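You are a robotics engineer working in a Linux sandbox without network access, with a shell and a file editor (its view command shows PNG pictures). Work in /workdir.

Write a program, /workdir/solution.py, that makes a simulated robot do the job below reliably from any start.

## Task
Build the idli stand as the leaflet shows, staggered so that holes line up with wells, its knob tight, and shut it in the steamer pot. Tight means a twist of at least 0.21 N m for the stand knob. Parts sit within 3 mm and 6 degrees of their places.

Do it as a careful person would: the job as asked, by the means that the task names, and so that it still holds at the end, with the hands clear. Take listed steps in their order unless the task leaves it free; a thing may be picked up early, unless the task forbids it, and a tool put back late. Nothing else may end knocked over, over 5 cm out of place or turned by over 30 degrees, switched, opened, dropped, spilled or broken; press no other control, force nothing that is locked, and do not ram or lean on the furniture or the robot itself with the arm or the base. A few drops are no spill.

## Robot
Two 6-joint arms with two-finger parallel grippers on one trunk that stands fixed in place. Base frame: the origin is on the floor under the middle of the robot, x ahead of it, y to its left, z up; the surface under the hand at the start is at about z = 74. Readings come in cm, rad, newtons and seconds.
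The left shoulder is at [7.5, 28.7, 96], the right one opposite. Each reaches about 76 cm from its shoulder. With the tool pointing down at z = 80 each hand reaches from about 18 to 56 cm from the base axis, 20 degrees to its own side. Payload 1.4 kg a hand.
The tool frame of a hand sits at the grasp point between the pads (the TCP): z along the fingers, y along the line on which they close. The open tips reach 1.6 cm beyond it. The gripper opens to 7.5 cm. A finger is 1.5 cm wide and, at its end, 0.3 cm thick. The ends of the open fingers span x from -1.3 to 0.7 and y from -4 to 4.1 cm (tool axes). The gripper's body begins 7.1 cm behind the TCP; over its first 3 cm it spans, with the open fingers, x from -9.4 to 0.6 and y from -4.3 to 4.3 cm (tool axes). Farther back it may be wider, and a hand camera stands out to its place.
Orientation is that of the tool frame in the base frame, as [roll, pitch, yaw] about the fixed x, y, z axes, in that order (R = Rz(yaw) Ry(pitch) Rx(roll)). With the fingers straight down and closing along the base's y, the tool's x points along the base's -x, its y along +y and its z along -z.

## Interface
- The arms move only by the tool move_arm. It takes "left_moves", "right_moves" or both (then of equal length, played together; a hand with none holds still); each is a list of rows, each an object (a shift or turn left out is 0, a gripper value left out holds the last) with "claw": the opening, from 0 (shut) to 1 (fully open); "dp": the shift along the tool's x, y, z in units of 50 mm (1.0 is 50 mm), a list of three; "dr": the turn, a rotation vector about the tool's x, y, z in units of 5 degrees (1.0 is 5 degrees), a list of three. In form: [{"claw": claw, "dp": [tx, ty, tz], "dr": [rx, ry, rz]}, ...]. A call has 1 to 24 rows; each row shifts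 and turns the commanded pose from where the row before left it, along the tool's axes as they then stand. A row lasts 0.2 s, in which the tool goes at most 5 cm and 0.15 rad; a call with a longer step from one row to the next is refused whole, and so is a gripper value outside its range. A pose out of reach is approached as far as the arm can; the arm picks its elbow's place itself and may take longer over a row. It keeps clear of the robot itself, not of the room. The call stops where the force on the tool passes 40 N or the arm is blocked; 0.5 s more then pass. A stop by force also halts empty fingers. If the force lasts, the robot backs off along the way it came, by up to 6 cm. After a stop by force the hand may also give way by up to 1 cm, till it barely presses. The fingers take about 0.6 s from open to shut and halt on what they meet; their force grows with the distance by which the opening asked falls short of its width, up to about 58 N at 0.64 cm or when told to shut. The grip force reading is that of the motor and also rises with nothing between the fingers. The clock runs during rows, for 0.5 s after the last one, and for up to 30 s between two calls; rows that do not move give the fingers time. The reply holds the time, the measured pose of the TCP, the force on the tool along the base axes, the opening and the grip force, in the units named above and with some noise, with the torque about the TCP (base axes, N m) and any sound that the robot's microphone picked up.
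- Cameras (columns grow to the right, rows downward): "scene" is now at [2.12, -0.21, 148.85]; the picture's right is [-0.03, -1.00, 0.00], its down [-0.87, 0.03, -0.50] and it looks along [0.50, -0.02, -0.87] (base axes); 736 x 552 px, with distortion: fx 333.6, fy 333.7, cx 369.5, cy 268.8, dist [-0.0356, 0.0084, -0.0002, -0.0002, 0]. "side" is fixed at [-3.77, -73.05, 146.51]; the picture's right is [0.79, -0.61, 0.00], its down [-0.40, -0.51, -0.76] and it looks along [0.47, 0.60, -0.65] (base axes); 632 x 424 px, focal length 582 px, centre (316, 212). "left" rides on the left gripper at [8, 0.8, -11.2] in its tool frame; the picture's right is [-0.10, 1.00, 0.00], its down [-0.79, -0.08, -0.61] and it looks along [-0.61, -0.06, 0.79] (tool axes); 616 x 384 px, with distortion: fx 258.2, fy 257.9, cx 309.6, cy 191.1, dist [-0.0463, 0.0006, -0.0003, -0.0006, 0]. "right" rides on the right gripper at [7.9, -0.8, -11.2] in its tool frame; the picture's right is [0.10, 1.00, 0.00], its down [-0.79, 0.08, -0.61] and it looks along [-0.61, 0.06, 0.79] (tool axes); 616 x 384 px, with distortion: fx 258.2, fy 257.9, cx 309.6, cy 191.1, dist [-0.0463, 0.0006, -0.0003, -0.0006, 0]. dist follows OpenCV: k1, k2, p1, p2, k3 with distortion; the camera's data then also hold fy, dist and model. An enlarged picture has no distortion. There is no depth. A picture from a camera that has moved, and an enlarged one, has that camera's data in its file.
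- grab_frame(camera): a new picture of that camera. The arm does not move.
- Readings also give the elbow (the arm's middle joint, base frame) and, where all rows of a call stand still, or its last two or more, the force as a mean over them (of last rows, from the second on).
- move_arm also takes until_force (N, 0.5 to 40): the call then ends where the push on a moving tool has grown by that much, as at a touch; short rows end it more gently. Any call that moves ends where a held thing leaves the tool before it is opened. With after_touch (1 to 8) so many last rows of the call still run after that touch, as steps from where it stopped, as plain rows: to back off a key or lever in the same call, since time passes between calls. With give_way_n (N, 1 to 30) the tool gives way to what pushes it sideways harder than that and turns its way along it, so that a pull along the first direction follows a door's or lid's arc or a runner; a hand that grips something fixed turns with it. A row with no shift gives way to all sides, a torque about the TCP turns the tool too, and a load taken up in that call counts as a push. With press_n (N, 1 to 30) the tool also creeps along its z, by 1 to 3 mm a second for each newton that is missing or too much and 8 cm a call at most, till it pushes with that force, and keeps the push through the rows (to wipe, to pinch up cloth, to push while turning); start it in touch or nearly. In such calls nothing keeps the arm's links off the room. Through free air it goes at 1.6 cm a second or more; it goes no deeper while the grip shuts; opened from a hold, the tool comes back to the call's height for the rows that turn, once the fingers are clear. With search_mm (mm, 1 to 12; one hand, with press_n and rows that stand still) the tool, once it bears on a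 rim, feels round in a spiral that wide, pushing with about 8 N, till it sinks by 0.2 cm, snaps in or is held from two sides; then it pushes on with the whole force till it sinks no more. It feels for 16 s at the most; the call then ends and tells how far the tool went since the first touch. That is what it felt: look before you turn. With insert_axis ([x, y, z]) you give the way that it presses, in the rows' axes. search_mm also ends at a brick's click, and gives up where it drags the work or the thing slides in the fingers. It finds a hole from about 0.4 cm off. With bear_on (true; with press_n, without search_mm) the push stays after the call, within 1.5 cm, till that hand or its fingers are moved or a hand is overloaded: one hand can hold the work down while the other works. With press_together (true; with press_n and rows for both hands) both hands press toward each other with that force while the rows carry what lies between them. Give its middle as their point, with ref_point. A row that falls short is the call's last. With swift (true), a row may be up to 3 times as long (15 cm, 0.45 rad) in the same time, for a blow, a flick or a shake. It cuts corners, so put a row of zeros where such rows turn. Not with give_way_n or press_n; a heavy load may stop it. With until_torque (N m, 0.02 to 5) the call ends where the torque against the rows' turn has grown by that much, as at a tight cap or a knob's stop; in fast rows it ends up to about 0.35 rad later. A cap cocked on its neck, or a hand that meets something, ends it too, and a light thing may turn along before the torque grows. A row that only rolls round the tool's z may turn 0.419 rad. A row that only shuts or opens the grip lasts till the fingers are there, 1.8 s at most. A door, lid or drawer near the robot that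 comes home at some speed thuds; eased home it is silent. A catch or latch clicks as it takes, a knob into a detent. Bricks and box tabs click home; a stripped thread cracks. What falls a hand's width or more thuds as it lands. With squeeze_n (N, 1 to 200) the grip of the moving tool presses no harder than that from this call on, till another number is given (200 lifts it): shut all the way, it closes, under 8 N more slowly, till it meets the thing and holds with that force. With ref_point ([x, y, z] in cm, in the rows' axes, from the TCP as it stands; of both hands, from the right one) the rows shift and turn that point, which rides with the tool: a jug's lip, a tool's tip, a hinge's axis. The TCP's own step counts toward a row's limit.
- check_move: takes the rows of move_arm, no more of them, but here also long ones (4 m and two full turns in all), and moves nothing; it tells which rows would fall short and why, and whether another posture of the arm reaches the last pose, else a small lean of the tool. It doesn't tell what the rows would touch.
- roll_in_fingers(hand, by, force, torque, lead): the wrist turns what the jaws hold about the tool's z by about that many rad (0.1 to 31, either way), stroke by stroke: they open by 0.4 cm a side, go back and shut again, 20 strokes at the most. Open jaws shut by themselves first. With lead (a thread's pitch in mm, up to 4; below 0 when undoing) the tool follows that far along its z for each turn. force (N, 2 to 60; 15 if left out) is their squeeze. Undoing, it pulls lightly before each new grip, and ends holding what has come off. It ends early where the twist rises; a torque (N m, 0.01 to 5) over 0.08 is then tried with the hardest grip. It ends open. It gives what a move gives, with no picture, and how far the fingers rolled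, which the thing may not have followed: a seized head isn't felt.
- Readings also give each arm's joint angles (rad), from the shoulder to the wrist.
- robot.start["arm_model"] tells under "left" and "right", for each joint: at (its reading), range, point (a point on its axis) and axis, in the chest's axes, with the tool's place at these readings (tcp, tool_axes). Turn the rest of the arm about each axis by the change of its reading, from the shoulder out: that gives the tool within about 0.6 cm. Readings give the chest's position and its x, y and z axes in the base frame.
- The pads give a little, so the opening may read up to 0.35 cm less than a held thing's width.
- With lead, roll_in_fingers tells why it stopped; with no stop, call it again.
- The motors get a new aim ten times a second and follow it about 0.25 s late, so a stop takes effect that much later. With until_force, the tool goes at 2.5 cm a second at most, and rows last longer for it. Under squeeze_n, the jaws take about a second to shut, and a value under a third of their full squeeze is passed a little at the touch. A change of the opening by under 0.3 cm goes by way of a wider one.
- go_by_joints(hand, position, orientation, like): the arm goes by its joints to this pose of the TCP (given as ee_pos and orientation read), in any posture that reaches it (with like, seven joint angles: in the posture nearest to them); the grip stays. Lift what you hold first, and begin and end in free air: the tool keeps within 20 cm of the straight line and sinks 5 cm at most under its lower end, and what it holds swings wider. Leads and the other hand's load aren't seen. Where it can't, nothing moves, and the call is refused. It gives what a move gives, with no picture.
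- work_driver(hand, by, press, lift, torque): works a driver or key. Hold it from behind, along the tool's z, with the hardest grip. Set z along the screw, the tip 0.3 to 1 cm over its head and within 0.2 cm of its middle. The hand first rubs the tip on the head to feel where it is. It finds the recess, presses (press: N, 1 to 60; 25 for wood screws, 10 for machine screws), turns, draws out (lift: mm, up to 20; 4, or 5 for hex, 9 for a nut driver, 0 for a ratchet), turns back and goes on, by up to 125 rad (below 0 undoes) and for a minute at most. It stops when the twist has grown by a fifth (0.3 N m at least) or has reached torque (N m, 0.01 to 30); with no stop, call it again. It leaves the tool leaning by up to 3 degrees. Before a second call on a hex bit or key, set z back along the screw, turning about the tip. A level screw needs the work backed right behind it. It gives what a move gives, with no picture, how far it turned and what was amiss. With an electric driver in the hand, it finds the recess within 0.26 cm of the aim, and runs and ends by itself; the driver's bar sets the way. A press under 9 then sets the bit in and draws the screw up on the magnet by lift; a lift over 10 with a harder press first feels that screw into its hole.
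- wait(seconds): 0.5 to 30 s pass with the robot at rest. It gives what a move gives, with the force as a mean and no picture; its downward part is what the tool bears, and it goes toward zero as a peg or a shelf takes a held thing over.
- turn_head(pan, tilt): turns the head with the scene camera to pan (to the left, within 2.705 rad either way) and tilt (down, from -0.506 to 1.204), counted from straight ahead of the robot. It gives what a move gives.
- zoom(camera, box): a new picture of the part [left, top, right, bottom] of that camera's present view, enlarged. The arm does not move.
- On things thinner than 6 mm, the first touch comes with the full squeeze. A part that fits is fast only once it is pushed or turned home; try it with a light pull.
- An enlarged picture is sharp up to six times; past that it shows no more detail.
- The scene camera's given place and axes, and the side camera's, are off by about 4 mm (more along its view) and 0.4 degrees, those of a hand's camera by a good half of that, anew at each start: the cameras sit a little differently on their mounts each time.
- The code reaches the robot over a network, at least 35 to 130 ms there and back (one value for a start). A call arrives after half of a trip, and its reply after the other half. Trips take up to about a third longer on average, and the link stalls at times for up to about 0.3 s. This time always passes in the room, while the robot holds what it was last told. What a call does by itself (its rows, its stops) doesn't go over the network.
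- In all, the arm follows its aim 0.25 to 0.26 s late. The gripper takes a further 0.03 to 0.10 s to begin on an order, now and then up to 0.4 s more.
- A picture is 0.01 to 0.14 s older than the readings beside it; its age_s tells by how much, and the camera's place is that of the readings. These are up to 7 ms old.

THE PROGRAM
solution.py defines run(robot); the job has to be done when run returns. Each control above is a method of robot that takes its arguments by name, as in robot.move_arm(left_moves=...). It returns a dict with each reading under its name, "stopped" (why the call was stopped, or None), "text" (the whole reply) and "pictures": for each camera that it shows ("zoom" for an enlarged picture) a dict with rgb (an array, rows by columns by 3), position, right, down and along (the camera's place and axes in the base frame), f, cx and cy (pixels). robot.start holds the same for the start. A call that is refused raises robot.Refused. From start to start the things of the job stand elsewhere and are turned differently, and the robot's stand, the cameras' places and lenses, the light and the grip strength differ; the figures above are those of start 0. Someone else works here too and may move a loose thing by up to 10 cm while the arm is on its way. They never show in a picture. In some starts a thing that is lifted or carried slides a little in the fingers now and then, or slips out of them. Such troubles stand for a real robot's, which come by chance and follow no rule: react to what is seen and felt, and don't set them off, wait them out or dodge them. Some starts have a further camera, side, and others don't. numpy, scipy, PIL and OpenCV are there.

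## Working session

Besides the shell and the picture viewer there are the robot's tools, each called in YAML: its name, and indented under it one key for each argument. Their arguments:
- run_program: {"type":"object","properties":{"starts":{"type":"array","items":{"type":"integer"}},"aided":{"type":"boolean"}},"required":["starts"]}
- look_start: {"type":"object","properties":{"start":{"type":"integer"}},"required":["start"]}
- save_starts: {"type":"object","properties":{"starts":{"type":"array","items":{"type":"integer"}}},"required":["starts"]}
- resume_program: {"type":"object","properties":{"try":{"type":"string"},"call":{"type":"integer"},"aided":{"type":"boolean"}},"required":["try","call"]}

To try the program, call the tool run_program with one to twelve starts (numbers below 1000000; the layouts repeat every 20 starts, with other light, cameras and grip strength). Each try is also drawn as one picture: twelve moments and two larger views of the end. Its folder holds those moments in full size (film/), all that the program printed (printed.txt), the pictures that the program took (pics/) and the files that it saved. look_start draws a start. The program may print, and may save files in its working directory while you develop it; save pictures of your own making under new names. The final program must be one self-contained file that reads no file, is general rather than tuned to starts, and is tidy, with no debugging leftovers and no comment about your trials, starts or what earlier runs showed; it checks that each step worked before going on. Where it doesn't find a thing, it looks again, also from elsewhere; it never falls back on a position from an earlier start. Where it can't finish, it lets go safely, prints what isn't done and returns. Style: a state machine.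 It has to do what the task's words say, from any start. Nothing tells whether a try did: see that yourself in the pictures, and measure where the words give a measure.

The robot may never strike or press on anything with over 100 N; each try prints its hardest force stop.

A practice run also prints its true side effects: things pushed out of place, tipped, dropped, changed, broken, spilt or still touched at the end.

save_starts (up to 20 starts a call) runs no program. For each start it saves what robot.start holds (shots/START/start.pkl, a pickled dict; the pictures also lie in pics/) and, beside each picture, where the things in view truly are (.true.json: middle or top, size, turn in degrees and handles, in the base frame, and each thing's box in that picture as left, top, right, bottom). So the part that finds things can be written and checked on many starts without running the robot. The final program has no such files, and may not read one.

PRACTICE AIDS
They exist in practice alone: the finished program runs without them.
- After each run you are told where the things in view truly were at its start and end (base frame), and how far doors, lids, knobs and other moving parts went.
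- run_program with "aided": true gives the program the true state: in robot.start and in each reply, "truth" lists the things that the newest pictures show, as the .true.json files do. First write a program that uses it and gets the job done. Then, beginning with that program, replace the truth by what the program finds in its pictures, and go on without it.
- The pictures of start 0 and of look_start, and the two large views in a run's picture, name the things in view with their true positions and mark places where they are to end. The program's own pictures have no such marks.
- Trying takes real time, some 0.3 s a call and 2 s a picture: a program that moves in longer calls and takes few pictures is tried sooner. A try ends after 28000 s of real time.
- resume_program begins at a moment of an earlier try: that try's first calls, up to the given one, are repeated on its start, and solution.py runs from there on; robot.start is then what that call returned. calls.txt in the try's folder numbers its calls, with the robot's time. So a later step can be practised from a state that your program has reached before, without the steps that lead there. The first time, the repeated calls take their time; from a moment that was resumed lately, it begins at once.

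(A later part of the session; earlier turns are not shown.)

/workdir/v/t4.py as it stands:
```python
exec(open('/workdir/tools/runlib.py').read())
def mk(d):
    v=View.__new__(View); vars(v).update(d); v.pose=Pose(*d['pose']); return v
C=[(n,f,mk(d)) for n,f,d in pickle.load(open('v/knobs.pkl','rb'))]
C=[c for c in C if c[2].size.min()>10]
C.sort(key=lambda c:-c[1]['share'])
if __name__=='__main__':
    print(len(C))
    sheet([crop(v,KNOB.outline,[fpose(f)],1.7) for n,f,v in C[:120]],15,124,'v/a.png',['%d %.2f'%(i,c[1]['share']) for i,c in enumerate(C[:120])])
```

```bash
cd /workdir; sed -n 331,600p src/g_job.py
```

```text
            arm.realign()
        arm.parked = True

    def carry(self, arm, goal):
        """Brings the load over its goal; returns the pose in which it is to be let go, or None."""
        _, over, end = goal.best(arm, arm.load)
        if end and flat(arm.load_pose.p - end.p) > 1.5:
            self.travel(arm, arm.tip_for(over))
            arm.settle(0.3, 2)
        if end:
            arm.way_out = arm.tip_for(over).p[2]
        return end

    def bring(self, arm, pose, within=0.07, speed=6.0):
        arm.slide(arm.tip_for(pose), speed)
        arm.settle(within)

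    def let_go(self, arm, opening):
        arm.bear(0.0)
        arm.load = None
        arm.grip(opening)
        self.withdraw(arm)
        self.setbacks = 0

    # Watching a load.

    def track(self, arm, view):
        """Learns from a picture how the load sits in the fingers; tells whether it was seen."""
        kind = arm.load.kind
        outline = {LID: LID.outline, BUILT_STAND: PLATE.outline}.get(kind, kind.handle)
        offset = Pose(-HUB_HEIGHT * UP * (kind is BUILT_STAND))

        def fit(sigma):
            pose, share = outline.fit(view, arm.load_pose @ offset, sigma, 1.1)
            return pose @ offset.inverse(), share

        firm = fit(deviations(0.25, 0.15, 0.01 if kind is BUILT_STAND else 0.004, 0.1))
        slid = fit(deviations(0.5, 0.5, 0.15, 0.1))
        pose, share = slid if slid[1] > firm[1] + 0.13 else firm
        if share > 0.3:
            arm.load.pose = arm.pose.inverse() @ pose
        return share > 0.3

    def confirm(self, arm, view, thing):
        """Makes sure by its near rim, as far as the arm leaves it in sight, that a thing has not been moved."""
        in_sight = share_in_sight(arm, arm.pose, hand_balls(arm.opening), self.rim_marks(thing), self.scene.eye)
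        pose, share = NEAR_RIM[thing.kind].fit(view, thing.pose, deviations(0.2, 0.01, 0.002), 0.4)
        if in_sight > 0.3 and (share < 0.5 * in_sight or flat(pose.p - thing.p) > 0.4):
            raise Trouble(f"the {'pot' if thing.kind is POT else 'stand'} is not where it was")

    def find_rod(self, arm):
        """The rod's tip, from the same picture as the load that hangs over it."""
        scene, kind = self.scene, arm.load.kind
        stand = scene.stand.pose
        if kind is PLATE:
            below = scene.top_plate or scene.stand
            view = self.head.look((arm.load_pose.p + below.p) / 2, 13)
            self.confirm(arm, view, below)
        else:
            view = arm.look(stand.p + (ROD_TOP + 1.2) * UP, 4.0)
            stand, share = (ROD_IN_HUB if kind is KNOB else ROD).fit(view, stand, deviations(0.5, 0.5, 0.002), 1.0)
            if share < 0.4:
                raise Trouble("the stand is not where it was")
        if not self.track(arm, view) and kind is not PLATE:
            raise Trouble(f"the {kind.name} sits badly in the fingers")
        return stand.apply(ROD_TOP * UP)

    def steer(self, arm, pose, within):
        """Brings the load to a pose over the pot, by what the head sees of both."""
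        pot = self.scene.pot
        for _ in range(4):
            view = self.head.look((arm.load_pose.p + pot.p + POT_RIM * UP) / 2, 11 + 0.25 * (pose.p[2] - pot.p[2] - 14))
            if pose.p[2] > pot.p[2] + POT_RIM + 2:
                self.confirm(arm, view, pot)
            self.track(arm, view)
            foot = arm.load.kind.hull[:, 2].min() * UP
            if max(flat(arm.load_pose.apply(point) - pose.apply(point)) for point in (foot, 0 * UP)) < within:
                return
            self.bring(arm, pose, 0.6 * within, 4)

    # The deliveries.

    def thread(self):
        """Lowers a spacer, a plate or the knob onto the rod; where it catches on the tip, it tries beside."""
        arm = self.carrier
        kind, goal = arm.load.kind, self.rod_goal(arm.load.kind)
        end = self.carry(arm, goal)
        if not end:
            return self.set_aside
        self.stagger = Pose(goal.points[0], end.R) if kind is PLATE and self.scene.tiers else None
        ahead = rot_z(bearing(arm.goal.R[:, 1]) - np.pi / 2)
        for offset in AIMS:
            at_tip = Pose(self.find_rod(arm) + ahead @ offset, end.R)
            if self.slip_on(arm, at_tip):
                break
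            arm.slide(arm.goal.shifted((arm.way_out - arm.goal.p[2]) * UP), 6)
        else:
            raise Trouble(f"the {kind.name} doesn't go onto the rod")
        if kind is KNOB:
            arm.slide(arm.goal.shifted(-0.8 * UP), 2.5)
            arm.load = None
            arm.turn_about(at_tip.p, goal.twist)
        else:
            depth = self.scene.stand.p[2] + ROD_TOP - (goal.best(arm, arm.load)[2] or end).p[2]
            arm.slide(arm.tip_for(at_tip.shifted((0.1 - depth) * UP)), 5)
            if arm.lag[2] < -1.2:
                raise Trouble(f"the {kind.name} sticks on the rod")
        self.let_go(arm, kind.opening)
        return self.look

    def slip_on(self, arm, at_tip):
        """Lowers the load over the rod's tip in steps too short to slide it off; tells whether it went freely."""
        arm.sink(arm.tip_for(at_tip), (1.3, 0.75, 0.35, -0.6))
        if arm.lag[2] > -0.35 and arm.load.kind is not KNOB:
            arm.slide(arm.goal.shifted(-0.6 * UP), 3)
        return arm.lag[2] > -0.35

    def restagger(self):
        arm = self.carrier
        error = wrap(self.stagger.yaw - arm.load_pose.yaw, PLATE_PERIOD)
        axis, arm.load = arm.load_pose.p, None
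        arm.turn_about(axis, error, 4 * DEG)
        self.let_go(arm, PLATE.opening)
        return self.look

    def put_in_pot(self):
        arm = self.carrier
        end = self.carry(arm, self.pot_goal())
        if not end:
            return self.set_aside
        if arm.load_pose.p[2] > end.p[2] + POT_RIM:
            self.steer(arm, Pose(np.r_[end.p[:2], arm.load_pose.p[2]], end.R), 0.3)
            for height in (12, 6):
                self.bring(arm, end.shifted(height * UP), 0.2)
        else:
            end = Pose(end.p, rot_z(arm.load_pose.yaw))
        self.bring(arm, end.shifted(0.5 * UP), 0.1, 4)
        self.steer(arm, end.shifted(0.5 * UP), 0.08)
        arm.slide(arm.goal.shifted(-0.5 * UP), 1.5)
        self.centrings += 1
        arm.way_out = arm.goal.p[2] + HOVER + 1
        self.let_go(arm, BUILT_STAND.opening)
        return self.look

    def cover(self):
        """Sets the lid on the pot and works it in under a light push."""
        arm = self.carrier
        end = self.carry(arm, self.lid_goal())
        if not end:
            return self.set_aside
        if arm.load_pose.p[2] < end.p[2] + 3:
            end = Pose(end.p, rot_z(arm.load_pose.yaw))
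        self.bring(arm, end.shifted(4.5 * UP), 0.15)
        self.steer(arm, end.shifted(4.5 * UP), 0.3)
        self.bring(arm, end.shifted(1.5 * UP), 0.08, 4)
        self.steer(arm, end.shifted(1.5 * UP), 0.08)
        arm.slide(arm.goal.shifted(-1.5 * UP), 2)
        middle, arm.weight = arm.goal, -2.5
        turns = np.linspace(0, 2, 22)
        arm.follow([middle.shifted(0.55 * np.sin(np.pi * turn / 2) * heading(2 * np.pi * turn)) for turn in turns])
        self.let_go(arm, LID.opening)
        return self.look

    def set_aside(self):
        arm = self.carrier
        end = self.carry(arm, self.aside_goal(self.taken, or_back=True))
        if not end:
            raise Trouble(f"there is no place for the {arm.load.kind.name}")
        self.bring(arm, end.shifted(0.7 * UP), 0.15)
        arm.slide(arm.goal.shifted(-0.8 * UP), 2)
        setbacks = self.setbacks
        self.let_go(arm, arm.load.kind.opening)
        self.setbacks = setbacks
        return self.look

    # The knob.

    def take_knob(self, arm):
        """Swings the open hand back round the knob, looks where the top plate is now and grips."""
        stroke = self.stroke
        back = wrap(bearing(stroke.grasp().R[:, 1]) - bearing(arm.goal.R[:, 1]) - 2.5) + 2.5
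        arm.turn_about(stroke.plate.p, back, opening=KNOB.opening)
        stroke.plate.pose = self.sight(arm, stroke.plate)
        arm.goal = stroke.grasp()
        arm.settle(0.15, 2)
        self.close_on(arm, KNOB, KNOB.squeeze)

    def screw(self):
        """Turns the knob down, stroke by stroke, till the stand turns with it."""
        stroke = self.stroke = Stroke.best(self.arms, self.scene)
        if not stroke:
            raise Trouble("no hand can turn the knob")
        arm, plate = stroke.arm, stroke.plate
        self.travel(arm, stroke.grasp(0.5).shifted(HOVER * UP), opening=KNOB.opening)
        arm.settle(0.3, 1)
        plate.pose = self.sight(arm, plate)
        arm.way_out = arm.goal.p[2]
        arm.slide(stroke.grasp(0.5), 5)
        self.take_knob(arm)
        yaw = plate.pose.yaw
        for _ in range(int(10 * 2 * np.pi / stroke.angle)):
            arm.weight = -1.5
            arm.turn_about(plate.p, -stroke.angle, until_torque=MOST_TWIST)
            stroke.frictions.append(arm.torque[2])
            blocked, arm.weight = arm.stopped, 0.0
            arm.grip(KNOB.opening)
            self.take_knob(arm)
            if blocked or abs(wrap(plate.pose.yaw - yaw, PLATE_PERIOD)) > 12 * DEG:
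                return self.tighten
        raise Trouble("the knob doesn't come down")

    def tighten(self):
        """Presses the stand onto the table, so that it can't turn along, and twists the knob tight."""
        stroke = self.stroke
        arm, friction = stroke.arm, max(np.median(stroke.frictions), 0.0)
        for press in (20, 26, 32):
            self.close_on(arm, KNOB, BUILT_STAND.squeeze)
            arm.bear(-press)
            twists = []
            while len(twists) < min(stroke.angle, 100 * DEG) / (12 * DEG) - 1 and max(twists, default=0) < TIGHT_TWIST:
                arm.turn_about(stroke.plate.p, -12 * DEG, 3 * DEG)
                twists.append(arm.torque[2] - friction)
            arm.bear(0.0)
            self.tight = max(twists) >= TIGHT_TWIST or np.median(twists[-3:]) >= LOOSE_TWIST
            if self.tight:
                self.let_go(arm, KNOB.opening)
                return self.look
            arm.grip(KNOB.opening)
            self.take_knob(arm)
        raise Trouble("the knob doesn't get tight")

    # Endings.

    def recover(self, trouble):
        """Frees the hands from where they are, keeping hold of a load, and looks again."""
        print(f"Looking again: {trouble}.")
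        self.setbacks += 1
        for arm in self.arms:
            if not arm.load and not arm.parked:
                with contextlib.suppress(Trouble, self.robot.Refused):
                    arm.bear(0.0)
                    arm.grip(min(max(arm.opening + 1.5, KNOB.opening), FULL_OPENING))
        if self.setbacks > MOST_SETBACKS:
            return self.give_up
        return self.begin if self.uncalibrated else self.look

    def give_up(self):
        with contextlib.suppress(Trouble, self.robot.Refused):
            if self.carrier:
                self.set_aside()
        for arm in self.arms:
            with contextlib.suppress(Trouble, self.robot.Refused):
                self.park(arm)
        steps = [("stacking the spacers and plates", self.tight or self.scene and self.scene.tiers == TIERS),
                 ("tightening the knob", self.tight), ("setting the stand in the pot", self.potted),
                 ("shutting the pot", False), ("putting down what a hand holds", not self.carrier)]
        print("Not done: " + ", ".join(step for step, done in steps if not done) + ".")

    def finish(self):
        print("The stand is built, its knob is tight and it is shut in the pot.")


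def run(robot):
    job = Job(robot)
    state = job.begin
    while state:
        try:
            state = job.give_up() if job.picks > MOST_PICKS else state()
        except (Trouble, robot.Refused) as trouble:
            state = job.recover(trouble)
```

```bash
cd /workdir; cat tools/spy.py; cat tools/runlib.py; cat tools/ed.py; cat v/lim.py; cat tools/mock.py
```

```text
# ======================= dev logging
import builtins, pickle
np.set_printoptions(precision=2, suppress=True, linewidth=220)
_log = open('log.txt', 'w'); _T0 = time.time(); FITS = []; STATES = {}
LIMIT = globals().get('LIMIT', 1500)
def log(*a): builtins.print(*a, file=_log, flush=True)
class Halt(BaseException): pass
class Spy:
    def __init__(s, robot, n=0):
        s.r = robot; s.start = robot.start; s.Refused = robot.Refused; s.n = n; s.t = robot.start['time']; s.truth = robot.start.get('truth') or []; s.pic = 0
    def __getattr__(s, name):
        def call(**kw):
            s.n += 1
            try: r = getattr(s.r, name)(**kw)
            except s.Refused as e: log('  REFUSED', s.n, name, e); raise
            s.t = r.get('time') or s.t
            if r.get('pictures'): s.pic = s.n
            if r.get('pictures') and 'truth' in r: s.truth = r['truth']
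            extra = [l for l in r['text'].split('\n') if l and not l.startswith(('left_', 'right_', 'left joints', 'right joints', 'chest', 'head', 'time', 'stops so far'))]
            if name not in ('zoom', 'grab_frame') and (r.get('stopped') or extra) and 'every row is in reach' not in r['text']: log('  !', s.n, name, r.get('stopped'), extra)
            if s.t > LIMIT: raise Halt
            return r
        return call
TN = {'spacer': 'spacer sleeve', 'plate': 'idli plate', 'knob': 'stand knob', 'lid': 'steamer lid', 'pot': 'steamer pot', 'stand': 'idli stand', 'built stand': 'stand knob'}
def err(kind, pose):
    T = [t for t in SPY.truth if t['name'] == TN.get(kind.name)]
    if not T: return ''
    f = lambda t: np.r_[t['centre'][:2], t['foot_top_z'][1] - (HUB_HEIGHT if kind is PLATE else kind.body[-1][1])]
    t = min(T, key=lambda t: np.linalg.norm(f(t) - pose.p))
    return 'ERR %s%s tilt %s' % (pose.p - f(t), ' yaw %.0f' % (wrap(pose.yaw - (t['yaw'] + 30) * DEG, PLATE_PERIOD) / DEG) if kind is PLATE else '', t.get('tilt'))
def ps(pose): return '%s yaw %.0f lean %.1f' % (pose.p, pose.yaw / DEG, pose.lean / DEG)
def st(arm, pose=None): return stance(arm, pose or arm.goal) * [1, 1 / DEG, 1, 1 / DEG, 1 / DEG]
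def wrapm(cls, name, before=None, after=None):
    f = getattr(cls, name)
    def g(*a, **k):
        if before: before(*a, **k)
        r = f(*a, **k)
        if after: after(r, *a, **k)
        return r
    g.__name__ = name; setattr(cls, name, g)
VERBOSE = [False]
def keep(tag, view, guess, sigma, reach, r):
    FITS.append(dict(tag=tag, call=getattr(view, 'call', 0), vp=view.pose.p, vR=view.pose.R, gp=guess.p, gR=guess.R, sigma=sigma, reach=reach, p=r[0].p, R=r[0].R, share=r[1]))
    if VERBOSE[0]: log('      fit', tag, 'pic', getattr(view, 'call', 0), 'moved', r[0].p - guess.p, 'lean %.1f yaw %.0f' % (r[0].lean / DEG, r[0].yaw / DEG), 'share %.2f' % r[1])
wrapm(View, '__init__', after=lambda r, v, *a: setattr(v, 'call', SPY.pic))
ONAME = {id(ROD): 'ROD', id(ROD_IN_HUB): 'ROD_IN_HUB', id(THREADED_SPACER): 'THREADED_SPACER', id(BARE_SEAT): 'BARE_SEAT'}
for _k in 'SPACER PLATE KNOB LID POT STAND'.split():
    ONAME.setdefault(id(globals()[_k].outline), _k + '.outline'); ONAME.setdefault(id(globals()[_k].handle), _k + '.handle')
    if globals()[_k] in NEAR_RIM: ONAME[id(NEAR_RIM[globals()[_k]])] = 'NEAR_RIM[%s]' % _k
wrapm(Outline, 'fit', after=lambda r, o, *a: keep(ONAME.get(id(o), '?'), *a, r))
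def save_state(job):
    pp = lambda p: p and (p.p, p.R)
    STATES[SPY.n] = dict(level=pp(job.head.level), lens=pp(job.head.lens.pose), back=job.back, stagger=pp(job.stagger),
        flags={k: v for k, v in vars(job).items() if isinstance(v, (bool, int, np.bool_))}, taken=job.taken and (job.taken.kind.name, pp(job.taken.pose)), delivery=job.delivery and job.delivery.__name__,
        arms=[dict(error=a.error, aim=pp(a.aim), goal=pp(a.goal), trim=a.trim, weight=a.weight, parked=a.parked, reading=pp(a.reading), opening=a.opening, load=a.load and (a.load.kind.name, pp(a.load.pose))) for a in job.arms])
def enter(name):
    def f(job, *a):
        VERBOSE[0] = name not in ('look', 'begin', 'search')
        log('== %s call %d t %.0f real %.0f cpu %.0f' % (name, SPY.n, SPY.t, time.time() - _T0, time.process_time()), *a)
        if name == 'pick': log('   ', job.plan[0].kind.name, job.plan[0].p, job.plan[1].side, st(job.plan[1], job.plan[2]), '->', job.delivery.__name__)
    return f
for _n in 'begin calibrate look search pick thread restagger put_in_pot cover set_aside screw tighten recover give_up finish'.split(): wrapm(Job, _n, before=enter(_n))
def scene_start(sc, *a):
    if JOB[0] and not JOB[0].uncalibrated: save_state(JOB[0]); log('    state at call', SPY.n)
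def scene_log(r, sc, *a):
    log('    scene tiers', sc.tiers, 'top_spacer', sc.top_spacer, 'covered', sc.covered, 'plates', len(sc.plates), 'spacers', len(sc.spacers), 'knob', bool(sc.knob))
    seen = []
    for t in [t for t in (sc.stand, sc.top_plate, sc.top_knob, sc.pot, sc.lid, sc.knob) if t] + sc.spacers + sc.plates:
        key = (t.kind.name, *np.round(t.p * 2))
        if not any(k[0] == key[0] and np.abs(np.subtract(k[1:], key[1:])).max() <= 1 for k in LAST) or t is sc.top_plate: log('      ', t.kind.name, ps(t.pose))
        seen.append(key)
    LAST[:] = seen
LAST = []; JOB = [None]
wrapm(Scene, '__init__', before=scene_start); wrapm(Scene, 'gather', after=scene_log)
wrapm(Job, 'sight', after=lambda r, j, arm, t: log('    sight', t.kind.name, r.p, 'off', r.p - t.p, err(t.kind, r)))
wrapm(Job, 'track', after=lambda r, j, arm, v: log('    track', r, ps(arm.load_pose), err(arm.load.kind, arm.load_pose)))
wrapm(Job, 'find_rod', after=lambda r, j, arm: log('    rod', r, 'off', r - j.scene.stand.p - ROD_TOP * UP, st(arm)))
lagtxt = lambda a: '%s lag %s F %s T %s' % (a.pose.p, a.lag / [1, 1, 1, DEG, DEG, DEG], a.force, a.torque)
wrapm(Arm, 'settle', after=lambda r, a, *k: log('    settle', SPY.n, lagtxt(a), 'trim', a.trim[:3]))
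wrapm(Arm, 'slide', after=lambda r, a, *k, **kw: log('    slide', SPY.n, lagtxt(a)))
wrapm(Arm, 'turn_about', after=lambda r, a, p, ang, *k, **kw: log('    turn %.0f' % (ang / DEG), SPY.n, lagtxt(a)))
wrapm(Arm, 'grip', after=lambda r, a, *k, **kw: log('    grip', SPY.n, 'opening %.2f' % a.opening, lagtxt(a)))
wrapm(Arm, 'calibrate', after=lambda r, a, s: log('    cal', a.side, r, a.error / np.r_[[DEG] * 6, [1] * 6, [DEG] * 7] if len(s) > 5 else ''))
def resume(job, s):
    P = lambda t: t and Pose(*t); K = {k.name: k for k in (SPACER, PLATE, KNOB, LID, STAND, BUILT_STAND)}
    job.head.level, job.head.lens.pose, job.back, job.stagger = P(s['level']), P(s['lens']), s['back'], P(s['stagger'])
    vars(job).update(s['flags']); job.uncalibrated = []; job.delivery = s['delivery'] and getattr(job, s['delivery']); job.taken = s['taken'] and Thing(K[s['taken'][0]], P(s['taken'][1]))
    for a, d in zip(job.arms, s['arms']):
        vars(a).update(d); a.aim, a.goal, a.reading = P(d['aim']), P(d['goal']), P(d['reading']); a.load = d['load'] and Thing(K[d['load'][0]], P(d['load'][1]))
    Job.begin = lambda self: self.look
    job.scene = type('Before', (), dict(overview=None))
def made(r, job, robot):
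    JOB[0] = job
    if 'RESUME' in globals(): resume(job, RESUME)
wrapm(Job, '__init__', after=made)
_run = run
def run(robot):
    global SPY
    SPY = Spy(robot, globals().get('CALL', 0))
    if 'RESUME' in globals(): SPY.start = START
    try: _run(SPY)
    except Halt: builtins.print('dev halt')
    except Exception:
        import traceback; log(traceback.format_exc()); builtins.print('CRASH', traceback.format_exc()[-400:])
    finally:
        log('END call %d t %.0f real %.0f cpu %.0f' % (SPY.n, SPY.t, time.time() - _T0, time.process_time()))
        s0 = dict(SPY.start, pictures={k: dict(p, rgb=np.zeros_like(p['rgb'])) for k, p in SPY.start['pictures'].items()})
        import zlib
        open('dev.pkl', 'wb').write(zlib.compress(pickle.dumps(dict(fits=FITS, states=STATES, start=s0))))
exec(open('/workdir/tools/data.py').read())
import zlib,os
class Run:
    def __init__(s,name):
        s.d=f'/workdir/runs/{name}'; s.dev=pickle.loads(zlib.decompress(open(s.d+'/dev.pkl','rb').read())); s.fits=s.dev['fits']
        calls=[l.split() for l in open(s.d+'/calls.txt')]; pc=[int(c[0]) for c in calls if c[3] in('zoom','grab_frame')]
        files=sorted([f for f in os.listdir(s.d+'/pics') if f.endswith('.png') and not f.startswith('000')],key=lambda f:int(f.split('_')[0]))
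        s.n=(len(pc),len(files)); s.files=dict(zip(pc[-len(files):] if s.dev['states'] and 'resumed' in name else pc,files))
    def view(s,f):
        p=s.d+'/pics/'+s.files[f['call']]; j=json.load(open(p[:-3]+'json')); j['rgb']=cv2.imread(p)[...,::-1]
        return View(j,Pose(f['vp'],f['vR']))
    def at(s,call,tag=''): return [f for f in s.fits if f['call']==call and tag in f['tag']]
def fpose(f): return Pose(f['p'],f['R'])
def gpose(f): return Pose(f['gp'],f['gR'])
def show(run,call,k=1):
    F=run.at(call); v=run.view(F[0]); im=np.ascontiguousarray(np.clip(v.rgb,0,255).astype(np.uint8)); im=cv2.resize(im,None,fx=k,fy=k,interpolation=cv2.INTER_CUBIC); seen=set()
    for f in F:
        if f['tag'] in seen: continue
        seen.add(f['tag'])
        px=v.project(fpose(f).apply(HOLES)) if f['tag']=='holes' else eval(f['tag']).in_picture(v,fpose(f))[1]
        for x,y in px: cv2.circle(im,(int(round((x+.5)*k*8-4)),int(round((y+.5)*k*8-4))),12,(0,255,0) if len(seen)==1 else (255,0,0),-1,cv2.LINE_AA,3)
    return im[::-1,::-1] if v.pose.R[2,1]>0 else im
class ReplayHead:
    """serves the recorded head pictures of the survey that began at a call"""
    def __init__(s,run,call):
        st=run.dev['states'][call]; s.level=Pose(*st['level']); s.pics=[]; c=call+1
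        while c in run.files:
            p=run.d+'/pics/'+run.files[c]; j=json.load(open(p[:-3]+'json')); j['rgb']=cv2.imread(p)[...,::-1]; s.pics.append(View(j,s.level@picture_pose(j))); c+=1
        s.lens=View(run.dev['start']['pictures']['scene'],Pose(*st['lens'])); s.k=0; s.asked=0
    def look(s,point=None,radius=None):
        s.k+=1; s.asked+=1
        if s.k<=4: return s.pics[s.k-1]
        ok=[v for v in s.pics if v.pose.p[2]>140 and v.inside(v.project(point),.8*min(radius*v.scale(point),270))]
        return max(ok,key=lambda v:v.focal[0]) if ok else s.pics[0]
class Stub:
    def __init__(s,start): s.start=start
def replay(run,call):
    st=run.dev['states'][call]; job=Job(Stub(run.dev['start'])); P=lambda t:t and Pose(*t); K={k.name:k for k in (SPACER,PLATE,KNOB,LID,STAND,BUILT_STAND)}
    job.head=ReplayHead(run,call); job.back,job.stagger=st['back'],P(st['stagger']); vars(job).update(st['flags']); job.uncalibrated=[]
    job.delivery=st['delivery'] and getattr(job,st['delivery']); job.taken=st['taken'] and Thing(K[st['taken'][0]],P(st['taken'][1]))
    for a,d in zip(job.arms,st['arms']):
        vars(a).update(d); a.aim,a.goal,a.reading=P(d['aim']),P(d['goal']),P(d['reading']); a.load=d['load'] and Thing(K[d['load'][0]],P(d['load'][1])); a.allows=lambda poses:True
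    job.scene=Scene(job.head,job.back); return job
def sub(f,a,b,n=1):
    f='/workdir/'+f; s=open(f).read(); assert s.count(a)>=1,(f,a); assert n==0 or s.count(a)==1,('many',f,a); open(f,'w').write(s.replace(a,b))
def between(f,a,b,new):
    f='/workdir/'+f; s=open(f).read(); i=s.index(a); j=s.index(b,i); open(f,'w').write(s[:i]+new+s[j:])
A,B,C,D,E,F,G=['src/'+n+'.py' for n in 'a_core b_vision c_things d_arm e_plan f_scene g_job'.split()]
LIMIT=1100
"""logic test without pictures: perfect arm, perfect vision"""
exec(open('/workdir/tools/lib.py').read())
import time as _t, types
NAMES={'idli stand':STAND,'spacer sleeve':SPACER,'idli plate':PLATE,'stand knob':KNOB,'steamer lid':LID,'steamer pot':POT}
class Refused(Exception): pass
class World:
    def __init__(s,n):
        s.start=pickle.load(open(f'/workdir/shots/{n}/start.pkl','rb')); s.Refused=Refused
        T={}
        for f in glob.glob(f'/workdir/shots/{n}/pics/*.true.json'):
            for t in json.load(open(f))['things']: T[(t['name'],*t['centre'])]=t
        s.T=list(T.values())
        s.loose=[Thing(NAMES[t['name']],Pose([*t['centre'][:2],t['foot_top_z'][1]-HUB_HEIGHT if t['name']=='idli plate' else min(t['foot_top_z'][0],74.4)],rot_z((t['yaw']+30*(t['name']=='idli plate'))*DEG))) for t in s.T if t['name'] in NAMES]
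        g=lambda k:[t for t in s.loose if t.kind is k]
        s.stand,s.pot,s.lid=g(STAND)[0],g(POT)[0],g(LID)[0]; s.lid.pose.p[2]=74
        s.missing=4-len(g(SPACER))
        for i in range(s.missing): s.loose.append(Thing(SPACER,Pose(s.lid.p+[3,2,0])))
        s.on=[]; s.held={}; s.time=0; s.screwed=0; s.ev=[]; s.hook=None
        s.cmd={a:Pose(s.start[a+'_ee_pos'],Rotation.from_euler('xyz',s.start[a+'_orientation']).as_matrix()) for a in('left','right')}
        s.w={'left':7.5,'right':7.5}; s.gripknob=False; s.press=False
    def reply(s):
        r=dict(stopped=None,text='')
        for a,c in s.cmd.items():
            r.update({a+'_ee_pos':c.p,a+'_orientation':Rotation.from_matrix(c.R).as_euler('xyz'),a+'_gripper_width':s.w[a],a+'_force':[0,0,0],a+'_wrist_torque':[0,0,0.45 if s.job.arms[a=='right'].weight<-10 else 0.07],a+'_joint angles':[0]*7})
        return r
    def turn_head(s,**k): pass
    def check_move(s,**k): return dict(text='ok')
    def move_arm(s,left_moves=None,right_moves=None,**k):
        a='left' if left_moves else 'right'; rows=left_moves or right_moves; arm=s.job.arms[a=='right']; s.time+=0.6+0.2*len(rows); assert len(rows)<=24
        for r in rows:
            dp=np.array(r.get('dp',[0,0,0.]))*5; dr=np.array(r.get('dr',[0,0,0.]))*5*DEG; assert np.linalg.norm(dp)<=5 and np.linalg.norm(dr)<=.15
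            old=s.cmd[a]; s.cmd[a]=old@Pose(dp,from_rotvec(dr)); q=arm_joints(arm.base,s.cmd[a]); m=min((q-JOINT_LOW).min(),(JOINT_HIGH-q).min())
            if m<-0.01: s.ev.append('JOINT LIMIT %s %s'%(a,np.round(q,2)))
            tip=arm.true_tcp(s.cmd[a],arm.error)@Pose(TIP)
            if s.gripknob:
                d=-wrap(bearing(s.cmd[a].R[:,1])-bearing(old.R[:,1])); s.screwed+=d
                if s.screwed>12*np.pi:
                    for t in s.on: t.pose.R=rot_z(-d)@t.pose.R
            if 'claw' in r:
                s.time+=0.6
                if r['claw']==0 and a not in s.held:
                    c=[t for t in s.loose+s.on if t.kind is not POT and np.linalg.norm(t.pose.apply(t.kind.grip*UP)-tip.p)<1.3]
                    t=c[0] if c else None; s.w[a]=t.kind.width-0.15 if t else 0
                    if t and t.kind is KNOB and t in s.on:
                        if s.job.tight: t=s.stand
                        else: s.gripknob=True; t=None
                    if t: s.held[a]=[(x,tip.inverse()@x.pose) for x in [t]+(s.on if t is s.stand else [])]
                elif r['claw']>0:
                    s.w[a]=r['claw']*7.5; s.gripknob=False
                    if a in s.held:
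                        t=s.held.pop(a)[0][0]; z=t.p[2]
                        if t is s.stand:
                            f=74+0.4*(flat(t.p-s.pot.p)<1)
                            for x in [t]+s.on: x.pose.p[2]+=f-z
                        elif flat(t.p-s.stand.p)<0.4 and t is not s.lid:
                            if t not in s.on:
                                t.pose.p[2]=75.6+sum(x.kind.body[-1][1] for x in s.on); s.loose.remove(t); s.on.append(t)
                        elif t.kind is not PLATE: t.pose.p[2]=74+14.7*(flat(t.p-s.pot.p)<1)
                        t.pose.R=rot_z(t.pose.yaw)
                        s.ev.append('%s%s t%.0f drop%.1f%s'%(a[0],t.kind.name[:5],stance(arm,tip)[4]/DEG,z-t.p[2],'' if t in s.on or flat(t.p-s.pot.p)<1 else ' ASIDE%s'%np.round(t.p[:2])))
                        if s.hook: s.hook(s)
            if a in s.held:
                tp=arm.pose if False else tip
                for x,h in s.held[a]: x.pose=tp@h
        return s.reply()
Arm.aim_for=lambda self,pose: arm_frames(self.base,self.joints_for(pose.nudged(self.trim)))[-1]
def scene_init(self,head,back=None):
    w=W; w.time+=4; self.back=back or 75; self.eye=np.array([2,0,149.]); self.overview=None
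    held=[x for h in w.held.values() for x,_ in h]; cp=lambda t:Thing(t.kind,Pose(t.p,t.pose.R)); L=[t for t in w.loose if t not in held]
    self.pot=cp(w.pot); self.lid=cp(w.lid) if w.lid in L else None; self.stand=cp(w.stand) if w.stand in L else None
    self.covered=bool(self.lid and self.lid.p[2]>80); on=w.on if self.stand else []
    pl=[t for t in on if t.kind is PLATE]; self.tiers=len(pl); self.top_plate=cp(pl[-1]) if pl else None
    self.top_spacer=bool(on) and on[-1].kind is SPACER; self.top_knob=cp(on[-1]) if on and on[-1].kind is KNOB else None
    self.plates=[cp(t) for t in L if t.kind is PLATE]; self.spacers=[]; self.knob=None
    self.handles=[Thing(POT_HANDLE,Pose(self.pot.p+9.8*heading(w.pot.pose.yaw+t+sd))) for t in(0,np.pi) for sd in(-.2,.2)]
    rm=self.room()
    for t in L:
        if t.kind in(SPACER,KNOB) and not rm.hides(t.p+t.kind.body[0][1]*UP,self.eye) and not(self.lid and flat(t.p-self.lid.p)<9.3):
            if t.kind is SPACER: self.spacers.append(cp(t))
            else: self.knob=cp(t)
    W.seen=self
Scene.__init__=scene_init; Scene.levelling=lambda s:Pose(np.zeros(3)); Scene.gather=lambda s,*a:None
class FC:
    CORNER,CELL=Chart.CORNER,Chart.CELL
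    def __init__(s,v): pass
    def bare_table(s,seeds):
        P=s.CORNER+(2*np.moveaxis(np.indices((450,700)),0,-1)+.5)*.1; o=W.pot0-[54.7,-27]
        m=(P[...,0]>23.5+o[0])&(P[...,1]>-62+o[1])&(P[...,1]<48+o[1])
        for t in W.T:
            if 'tray' in t['name']:
                l=(P-t['centre'][:2])@rot_z(t['yaw']*DEG)[:2,:2]; m&=(abs(l)>np.array(t['size'][:2])/2+.5).any(-1)
        for t in W.seen.things:
            for x,y,r,top in t.cylinders():
                for z in np.linspace(74,top,4): k=75/(149-z); m&=flat(P-([2,0]+(np.array([x,y])-[2,0])*k))>r*k+.4
        return m
Chart=FC
Head.look=lambda s,*a:None; Head.correct=lambda s,b:None
def cal(self):
    arm=self.uncalibrated.pop(0)
    for pose,_ in calibration_views(arm,self.scene): self.travel(arm,pose); W.time+=1
    self.park(arm); return self.calibrate if self.uncalibrated else self.look
Job.calibrate=cal
def sight(self,arm,thing):
    W.time+=.8
    if thing.kind is BUILT_STAND: return thing.pose
    t=min([t for t in W.loose+W.on if t.kind is thing.kind],key=lambda t:np.linalg.norm(t.p-thing.p)); return Pose(t.p,t.pose.R)
Job.sight=sight; Job.track=lambda s,a,v:True; Job.confirm=lambda s,*a:None; Job.find_rod=lambda s,a:W.stand.p+ROD_TOP*UP
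_init=Job.__init__
def init(s,r): _init(s,r); r.job=s
Job.__init__=init
_print=print
def print(*a): W.ev.append('>'+' '.join(map(str,a))[:90])
def trial(n,hook=None,tag=''):
    global W
    W=World(n); W.hook=hook; W.pot0=W.pot.p[:2].copy(); t0=_t.process_time(); run(W)
    _print(n,tag,'sim %.0f cpu %.0f'%(W.time,_t.process_time()-t0),'stroke',W.job.stroke and (W.job.stroke.arm.side[0],round(W.job.stroke.angle/DEG),round(W.job.stroke.tilt/DEG)),' | '.join(W.ev[:40]),flush=True)
if __name__=='__main__':
    for n in sys.argv[1:]: trial(int(n))
```

```bash
cd /workdir; ls -t v | head -40; cat v/exp_fric.py; cat v/t5.py; cat tools/lib.py; cat tools/data.py; ls runs
```

```text
a.png
t1.py
t5.py
t4.py
knobs.pkl
t3.py
t2.py
exp_fric.py
w2.py
w1.py
u8.py
u11.py
lim.py
u10.py
u9.py
u7.py
u6.py
u4.py
u5.py
src_018
u3.py
u2.py
u1.py
s4.py
rodviews.pkl
s3.py
b.png
s2.py
j1.py
s1.py
m2.txt
m1.txt
dbg4.py
dbg3.py
dbg2.py
dbg1.py
t.png
q8.py
q6.py
q7.py


import pickle
def run(robot):
    arms=[Arm(robot,s) for s in ('left','right')]; D=[]; rng=np.random.default_rng(1)
    def rec(arm,tag):
        D.append(dict(side=arm.side,tag=tag,cmd=arm_joints(arm.base,arm.aim),q=arm_joints(arm.base,arm.reading),ang=list(arm.angles),F=arm.force,T=arm.torque,base=arm.base))
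    def go(arm,q,tag,n=1):
        aim=arm_frames(arm.base,q)[-1]; tw=aim.twist_from(arm.aim)
        rows=arm.rows_through([arm.aim.nudged(tw*(k+1)/n) for k in range(n)]); arm.aim=aim
        arm.send(rows); rec(arm,tag)
    for arm in arms:
        s=np.sign(arm.base[1])
        for k,(reach,z,tilt) in enumerate([(36,99,25),(57,99,47)]):
            arm.slide(pose_at(arm,reach,s*10*DEG,z,0,tilt*DEG),15); rec(arm,'arrive')
            q=arm_joints(arm.base,arm.aim); q0=q.copy()
            for i in range(45):
                size=rng.choice([0.004,0.012,0.03])
                q=q+rng.normal(size=6)*size*np.array([1,1,1,1,1.5,1.5])-0.15*(q-q0)
                go(arm,q,'%d'%k,int(rng.choice([2,2,4])))
                if i%9==0:
                    arm.take_readings(robot.wait(seconds=1.0)); rec(arm,'wait')
            arm.goal=arm.true_tcp(arm.aim,arm.error)@Pose(TIP)
        arm.slide(pose_at(arm,30,s*40*DEG,102,0,20*DEG),15)
    pickle.dump(D,open('fric.pkl','wb'))
__name__='x'; exec(open('/workdir/v/t4.py').read())
TRUE={0,1,2,3,4,5,7,8,9,10,11,12,13,14,17,20,21,23,24,25,26,28,30,33,37}
SIL=Outline(0.1,[(1.315, 2.962, 0.16, 90, 180), (1.478, 1.874, 0, 0, 80)],[(1.51, 1.95, 2.85)])
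for i,(n,f,v) in enumerate(C):
    pose,sh=SIL.fit(v,fpose(f),deviations(0.4, 0.02, 0.002),0.3)
    p=pose.p
    pts,px,nr=SIL.in_picture(v,pose); c=px.mean(0); nr=nr*np.sign(((px-c)*nr).sum(1))[:,None]; s=v.scale(p)
    ins=v.sample((px-0.25*s*nr)[None])[0]; out=v.sample((px+0.3*s*nr)[None])[0]
    gi,go=ins.mean(1),out.mean(1)
    disc=v.sample(v.project(np.vstack([p+ring(r,3.1,12) for r in (0.3,0.6,0.9)]))[None])[0]
    m=disc.mean(0)
    print('%2d %s sh %.2f %.2f in50 %3.0f in80 %3.0f out50 %3.0f out80 %3.0f con50 %.2f con25 %.2f  hi %3.0f sat %.2f old %.2f'%(i,'T' if i in TRUE else ' ',f['share'],sh,np.median(gi),np.percentile(gi,80),np.median(go),np.percentile(go,80),np.median(1-(gi+5)/(go+5)),np.percentile(1-(gi+5)/(go+5),25),np.percentile(disc.mean(1),90),np.ptp(m)/m.mean(),v.darkness(fpose(f).p + 2.9 * UP, 1.15, 2.8)))
import sys,pickle,glob,json,numpy as np
exec(''.join(open(f).read() for f in sorted(glob.glob('/workdir/src/*.py'))))
np.set_printoptions(precision=2,suppress=True,linewidth=200)
exec(open('/workdir/tools/lib.py').read())
STARTS=[20,21,23,25,26,28,32,35]
def load(s): return pickle.load(open(f'/workdir/runs/017_start{s}/data.pkl','rb'))
def view_of(d,by=None):
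    rgb=cv2.imdecode(d['png'],1) if 'png' in d else d['rgb']
    pose=Pose(d['p'],d['R'])
    return View(dict(rgb=rgb,f=d['f'],fy=d['fy'],cx=d['cx'],cy=d['cy'],dist=d['dist']),pose if by is None else by@pose)
def level_of(D):
    l=[d for d in D if d['tag']=='level'][0]; return Pose(l['p'],l['R'])
def sheet(ims,cols,w,out,labels=None):
    o=[]
    for i,im in enumerate(ims):
        im=np.clip(im,0,255).astype(np.uint8)
        if im.ndim==2: im=np.dstack([im]*3)
        s=w/im.shape[1]; im=cv2.resize(np.ascontiguousarray(im[...,::-1]),(w,int(im.shape[0]*s)),interpolation=cv2.INTER_AREA if s<1 else cv2.INTER_CUBIC)
        if labels: cv2.putText(im,str(labels[i]),(4,16),0,0.5,(0,255,255),1)
        o.append(im)
    rows=[]
    for i in range(0,len(o),cols):
        g=o[i:i+cols]; h=max(a.shape[0] for a in g); R=np.zeros((h,w*cols,3),np.uint8)
        for j,a in enumerate(g): R[:a.shape[0],j*w:j*w+w]=a
        rows.append(R)
    cv2.imwrite(out,np.vstack(rows))
def draw(v,outline,pose,im=None,col=(0,255,0),k=1):
    im=v.rgb.copy() if im is None else im
    for x,y in outline.in_picture(v,pose)[1]: cv2.circle(im,(int(round((x+.5)*k*8-4)),int(round((y+.5)*k*8-4))),10,col,-1,cv2.LINE_AA,3)
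    return im
def crop(v,outline,poses,pad=1.25):
    px=outline.in_picture(v,poses[-1])[1]; c=(px.min(0)+px.max(0))/2; h=(px.max(0)-px.min(0)).max()/2*pad; k=480/(2*h)
    M=np.array([[k,0,240-k*c[0]],[0,k,240-k*c[1]]]); im=cv2.warpAffine(v.rgb,M,(480,480),flags=cv2.INTER_CUBIC)
    im=np.clip(im,0,255).astype(np.uint8)
    for pose,col in zip(poses[::-1],[(0,255,0),(255,0,255)]):
        for x,y in outline.in_picture(v,pose)[1]@M[:,:2].T+M[:,2]: cv2.circle(im,(int(round(x*8)),int(round(y*8))),9,col,-1,cv2.LINE_AA,3)
    return im[::-1,::-1] if v.pose.R[2,1]>0 else im
def best_level(s): return Pose(*pickle.load(open('/workdir/v/levels.pkl','rb'))[s])
def scatter(x,y,xl,yl,title='',col=None,size=(300,300)):
    im=np.full((size[1],size[0],3),255,np.uint8); X=lambda v:int((v-xl[0])/(xl[1]-xl[0])*size[0]); Y=lambda v:int((yl[1]-v)/(yl[1]-yl[0])*size[1])
    cv2.line(im,(X(0),0),(X(0),size[1]),(180,)*3); cv2.line(im,(0,Y(0)),(size[0],Y(0)),(180,)*3); cv2.rectangle(im,(0,0),(size[0]-1,size[1]-1),(0,0,0))
    for i,(a,b) in enumerate(zip(x,y)): cv2.circle(im,(X(a),Y(b)),2,(0,0,200) if col is None else col[i],-1)
    cv2.putText(im,f'{title} y{yl}',(4,14),0,0.45,(0,0,0),1); return im
002_start5
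003_start5
004_start1
004_start5
004_start8
005_start1
005_start5
005_start9
006_start4
007_start13
007_start19
007_start4
008_start4
009_start4
010_start9
011_start9
012_start9
013_start9
014_start9
015_start9
016_start9
017_start20
017_start21
017_start23
017_start25
017_start26
017_start28
017_start32
017_start35
018_start40
018_start42
018_start44
018_start47
019_start41
019_start43
019_start44
019_start45
019_start46
019_start47
020_start41
020_start43
020_start45
```

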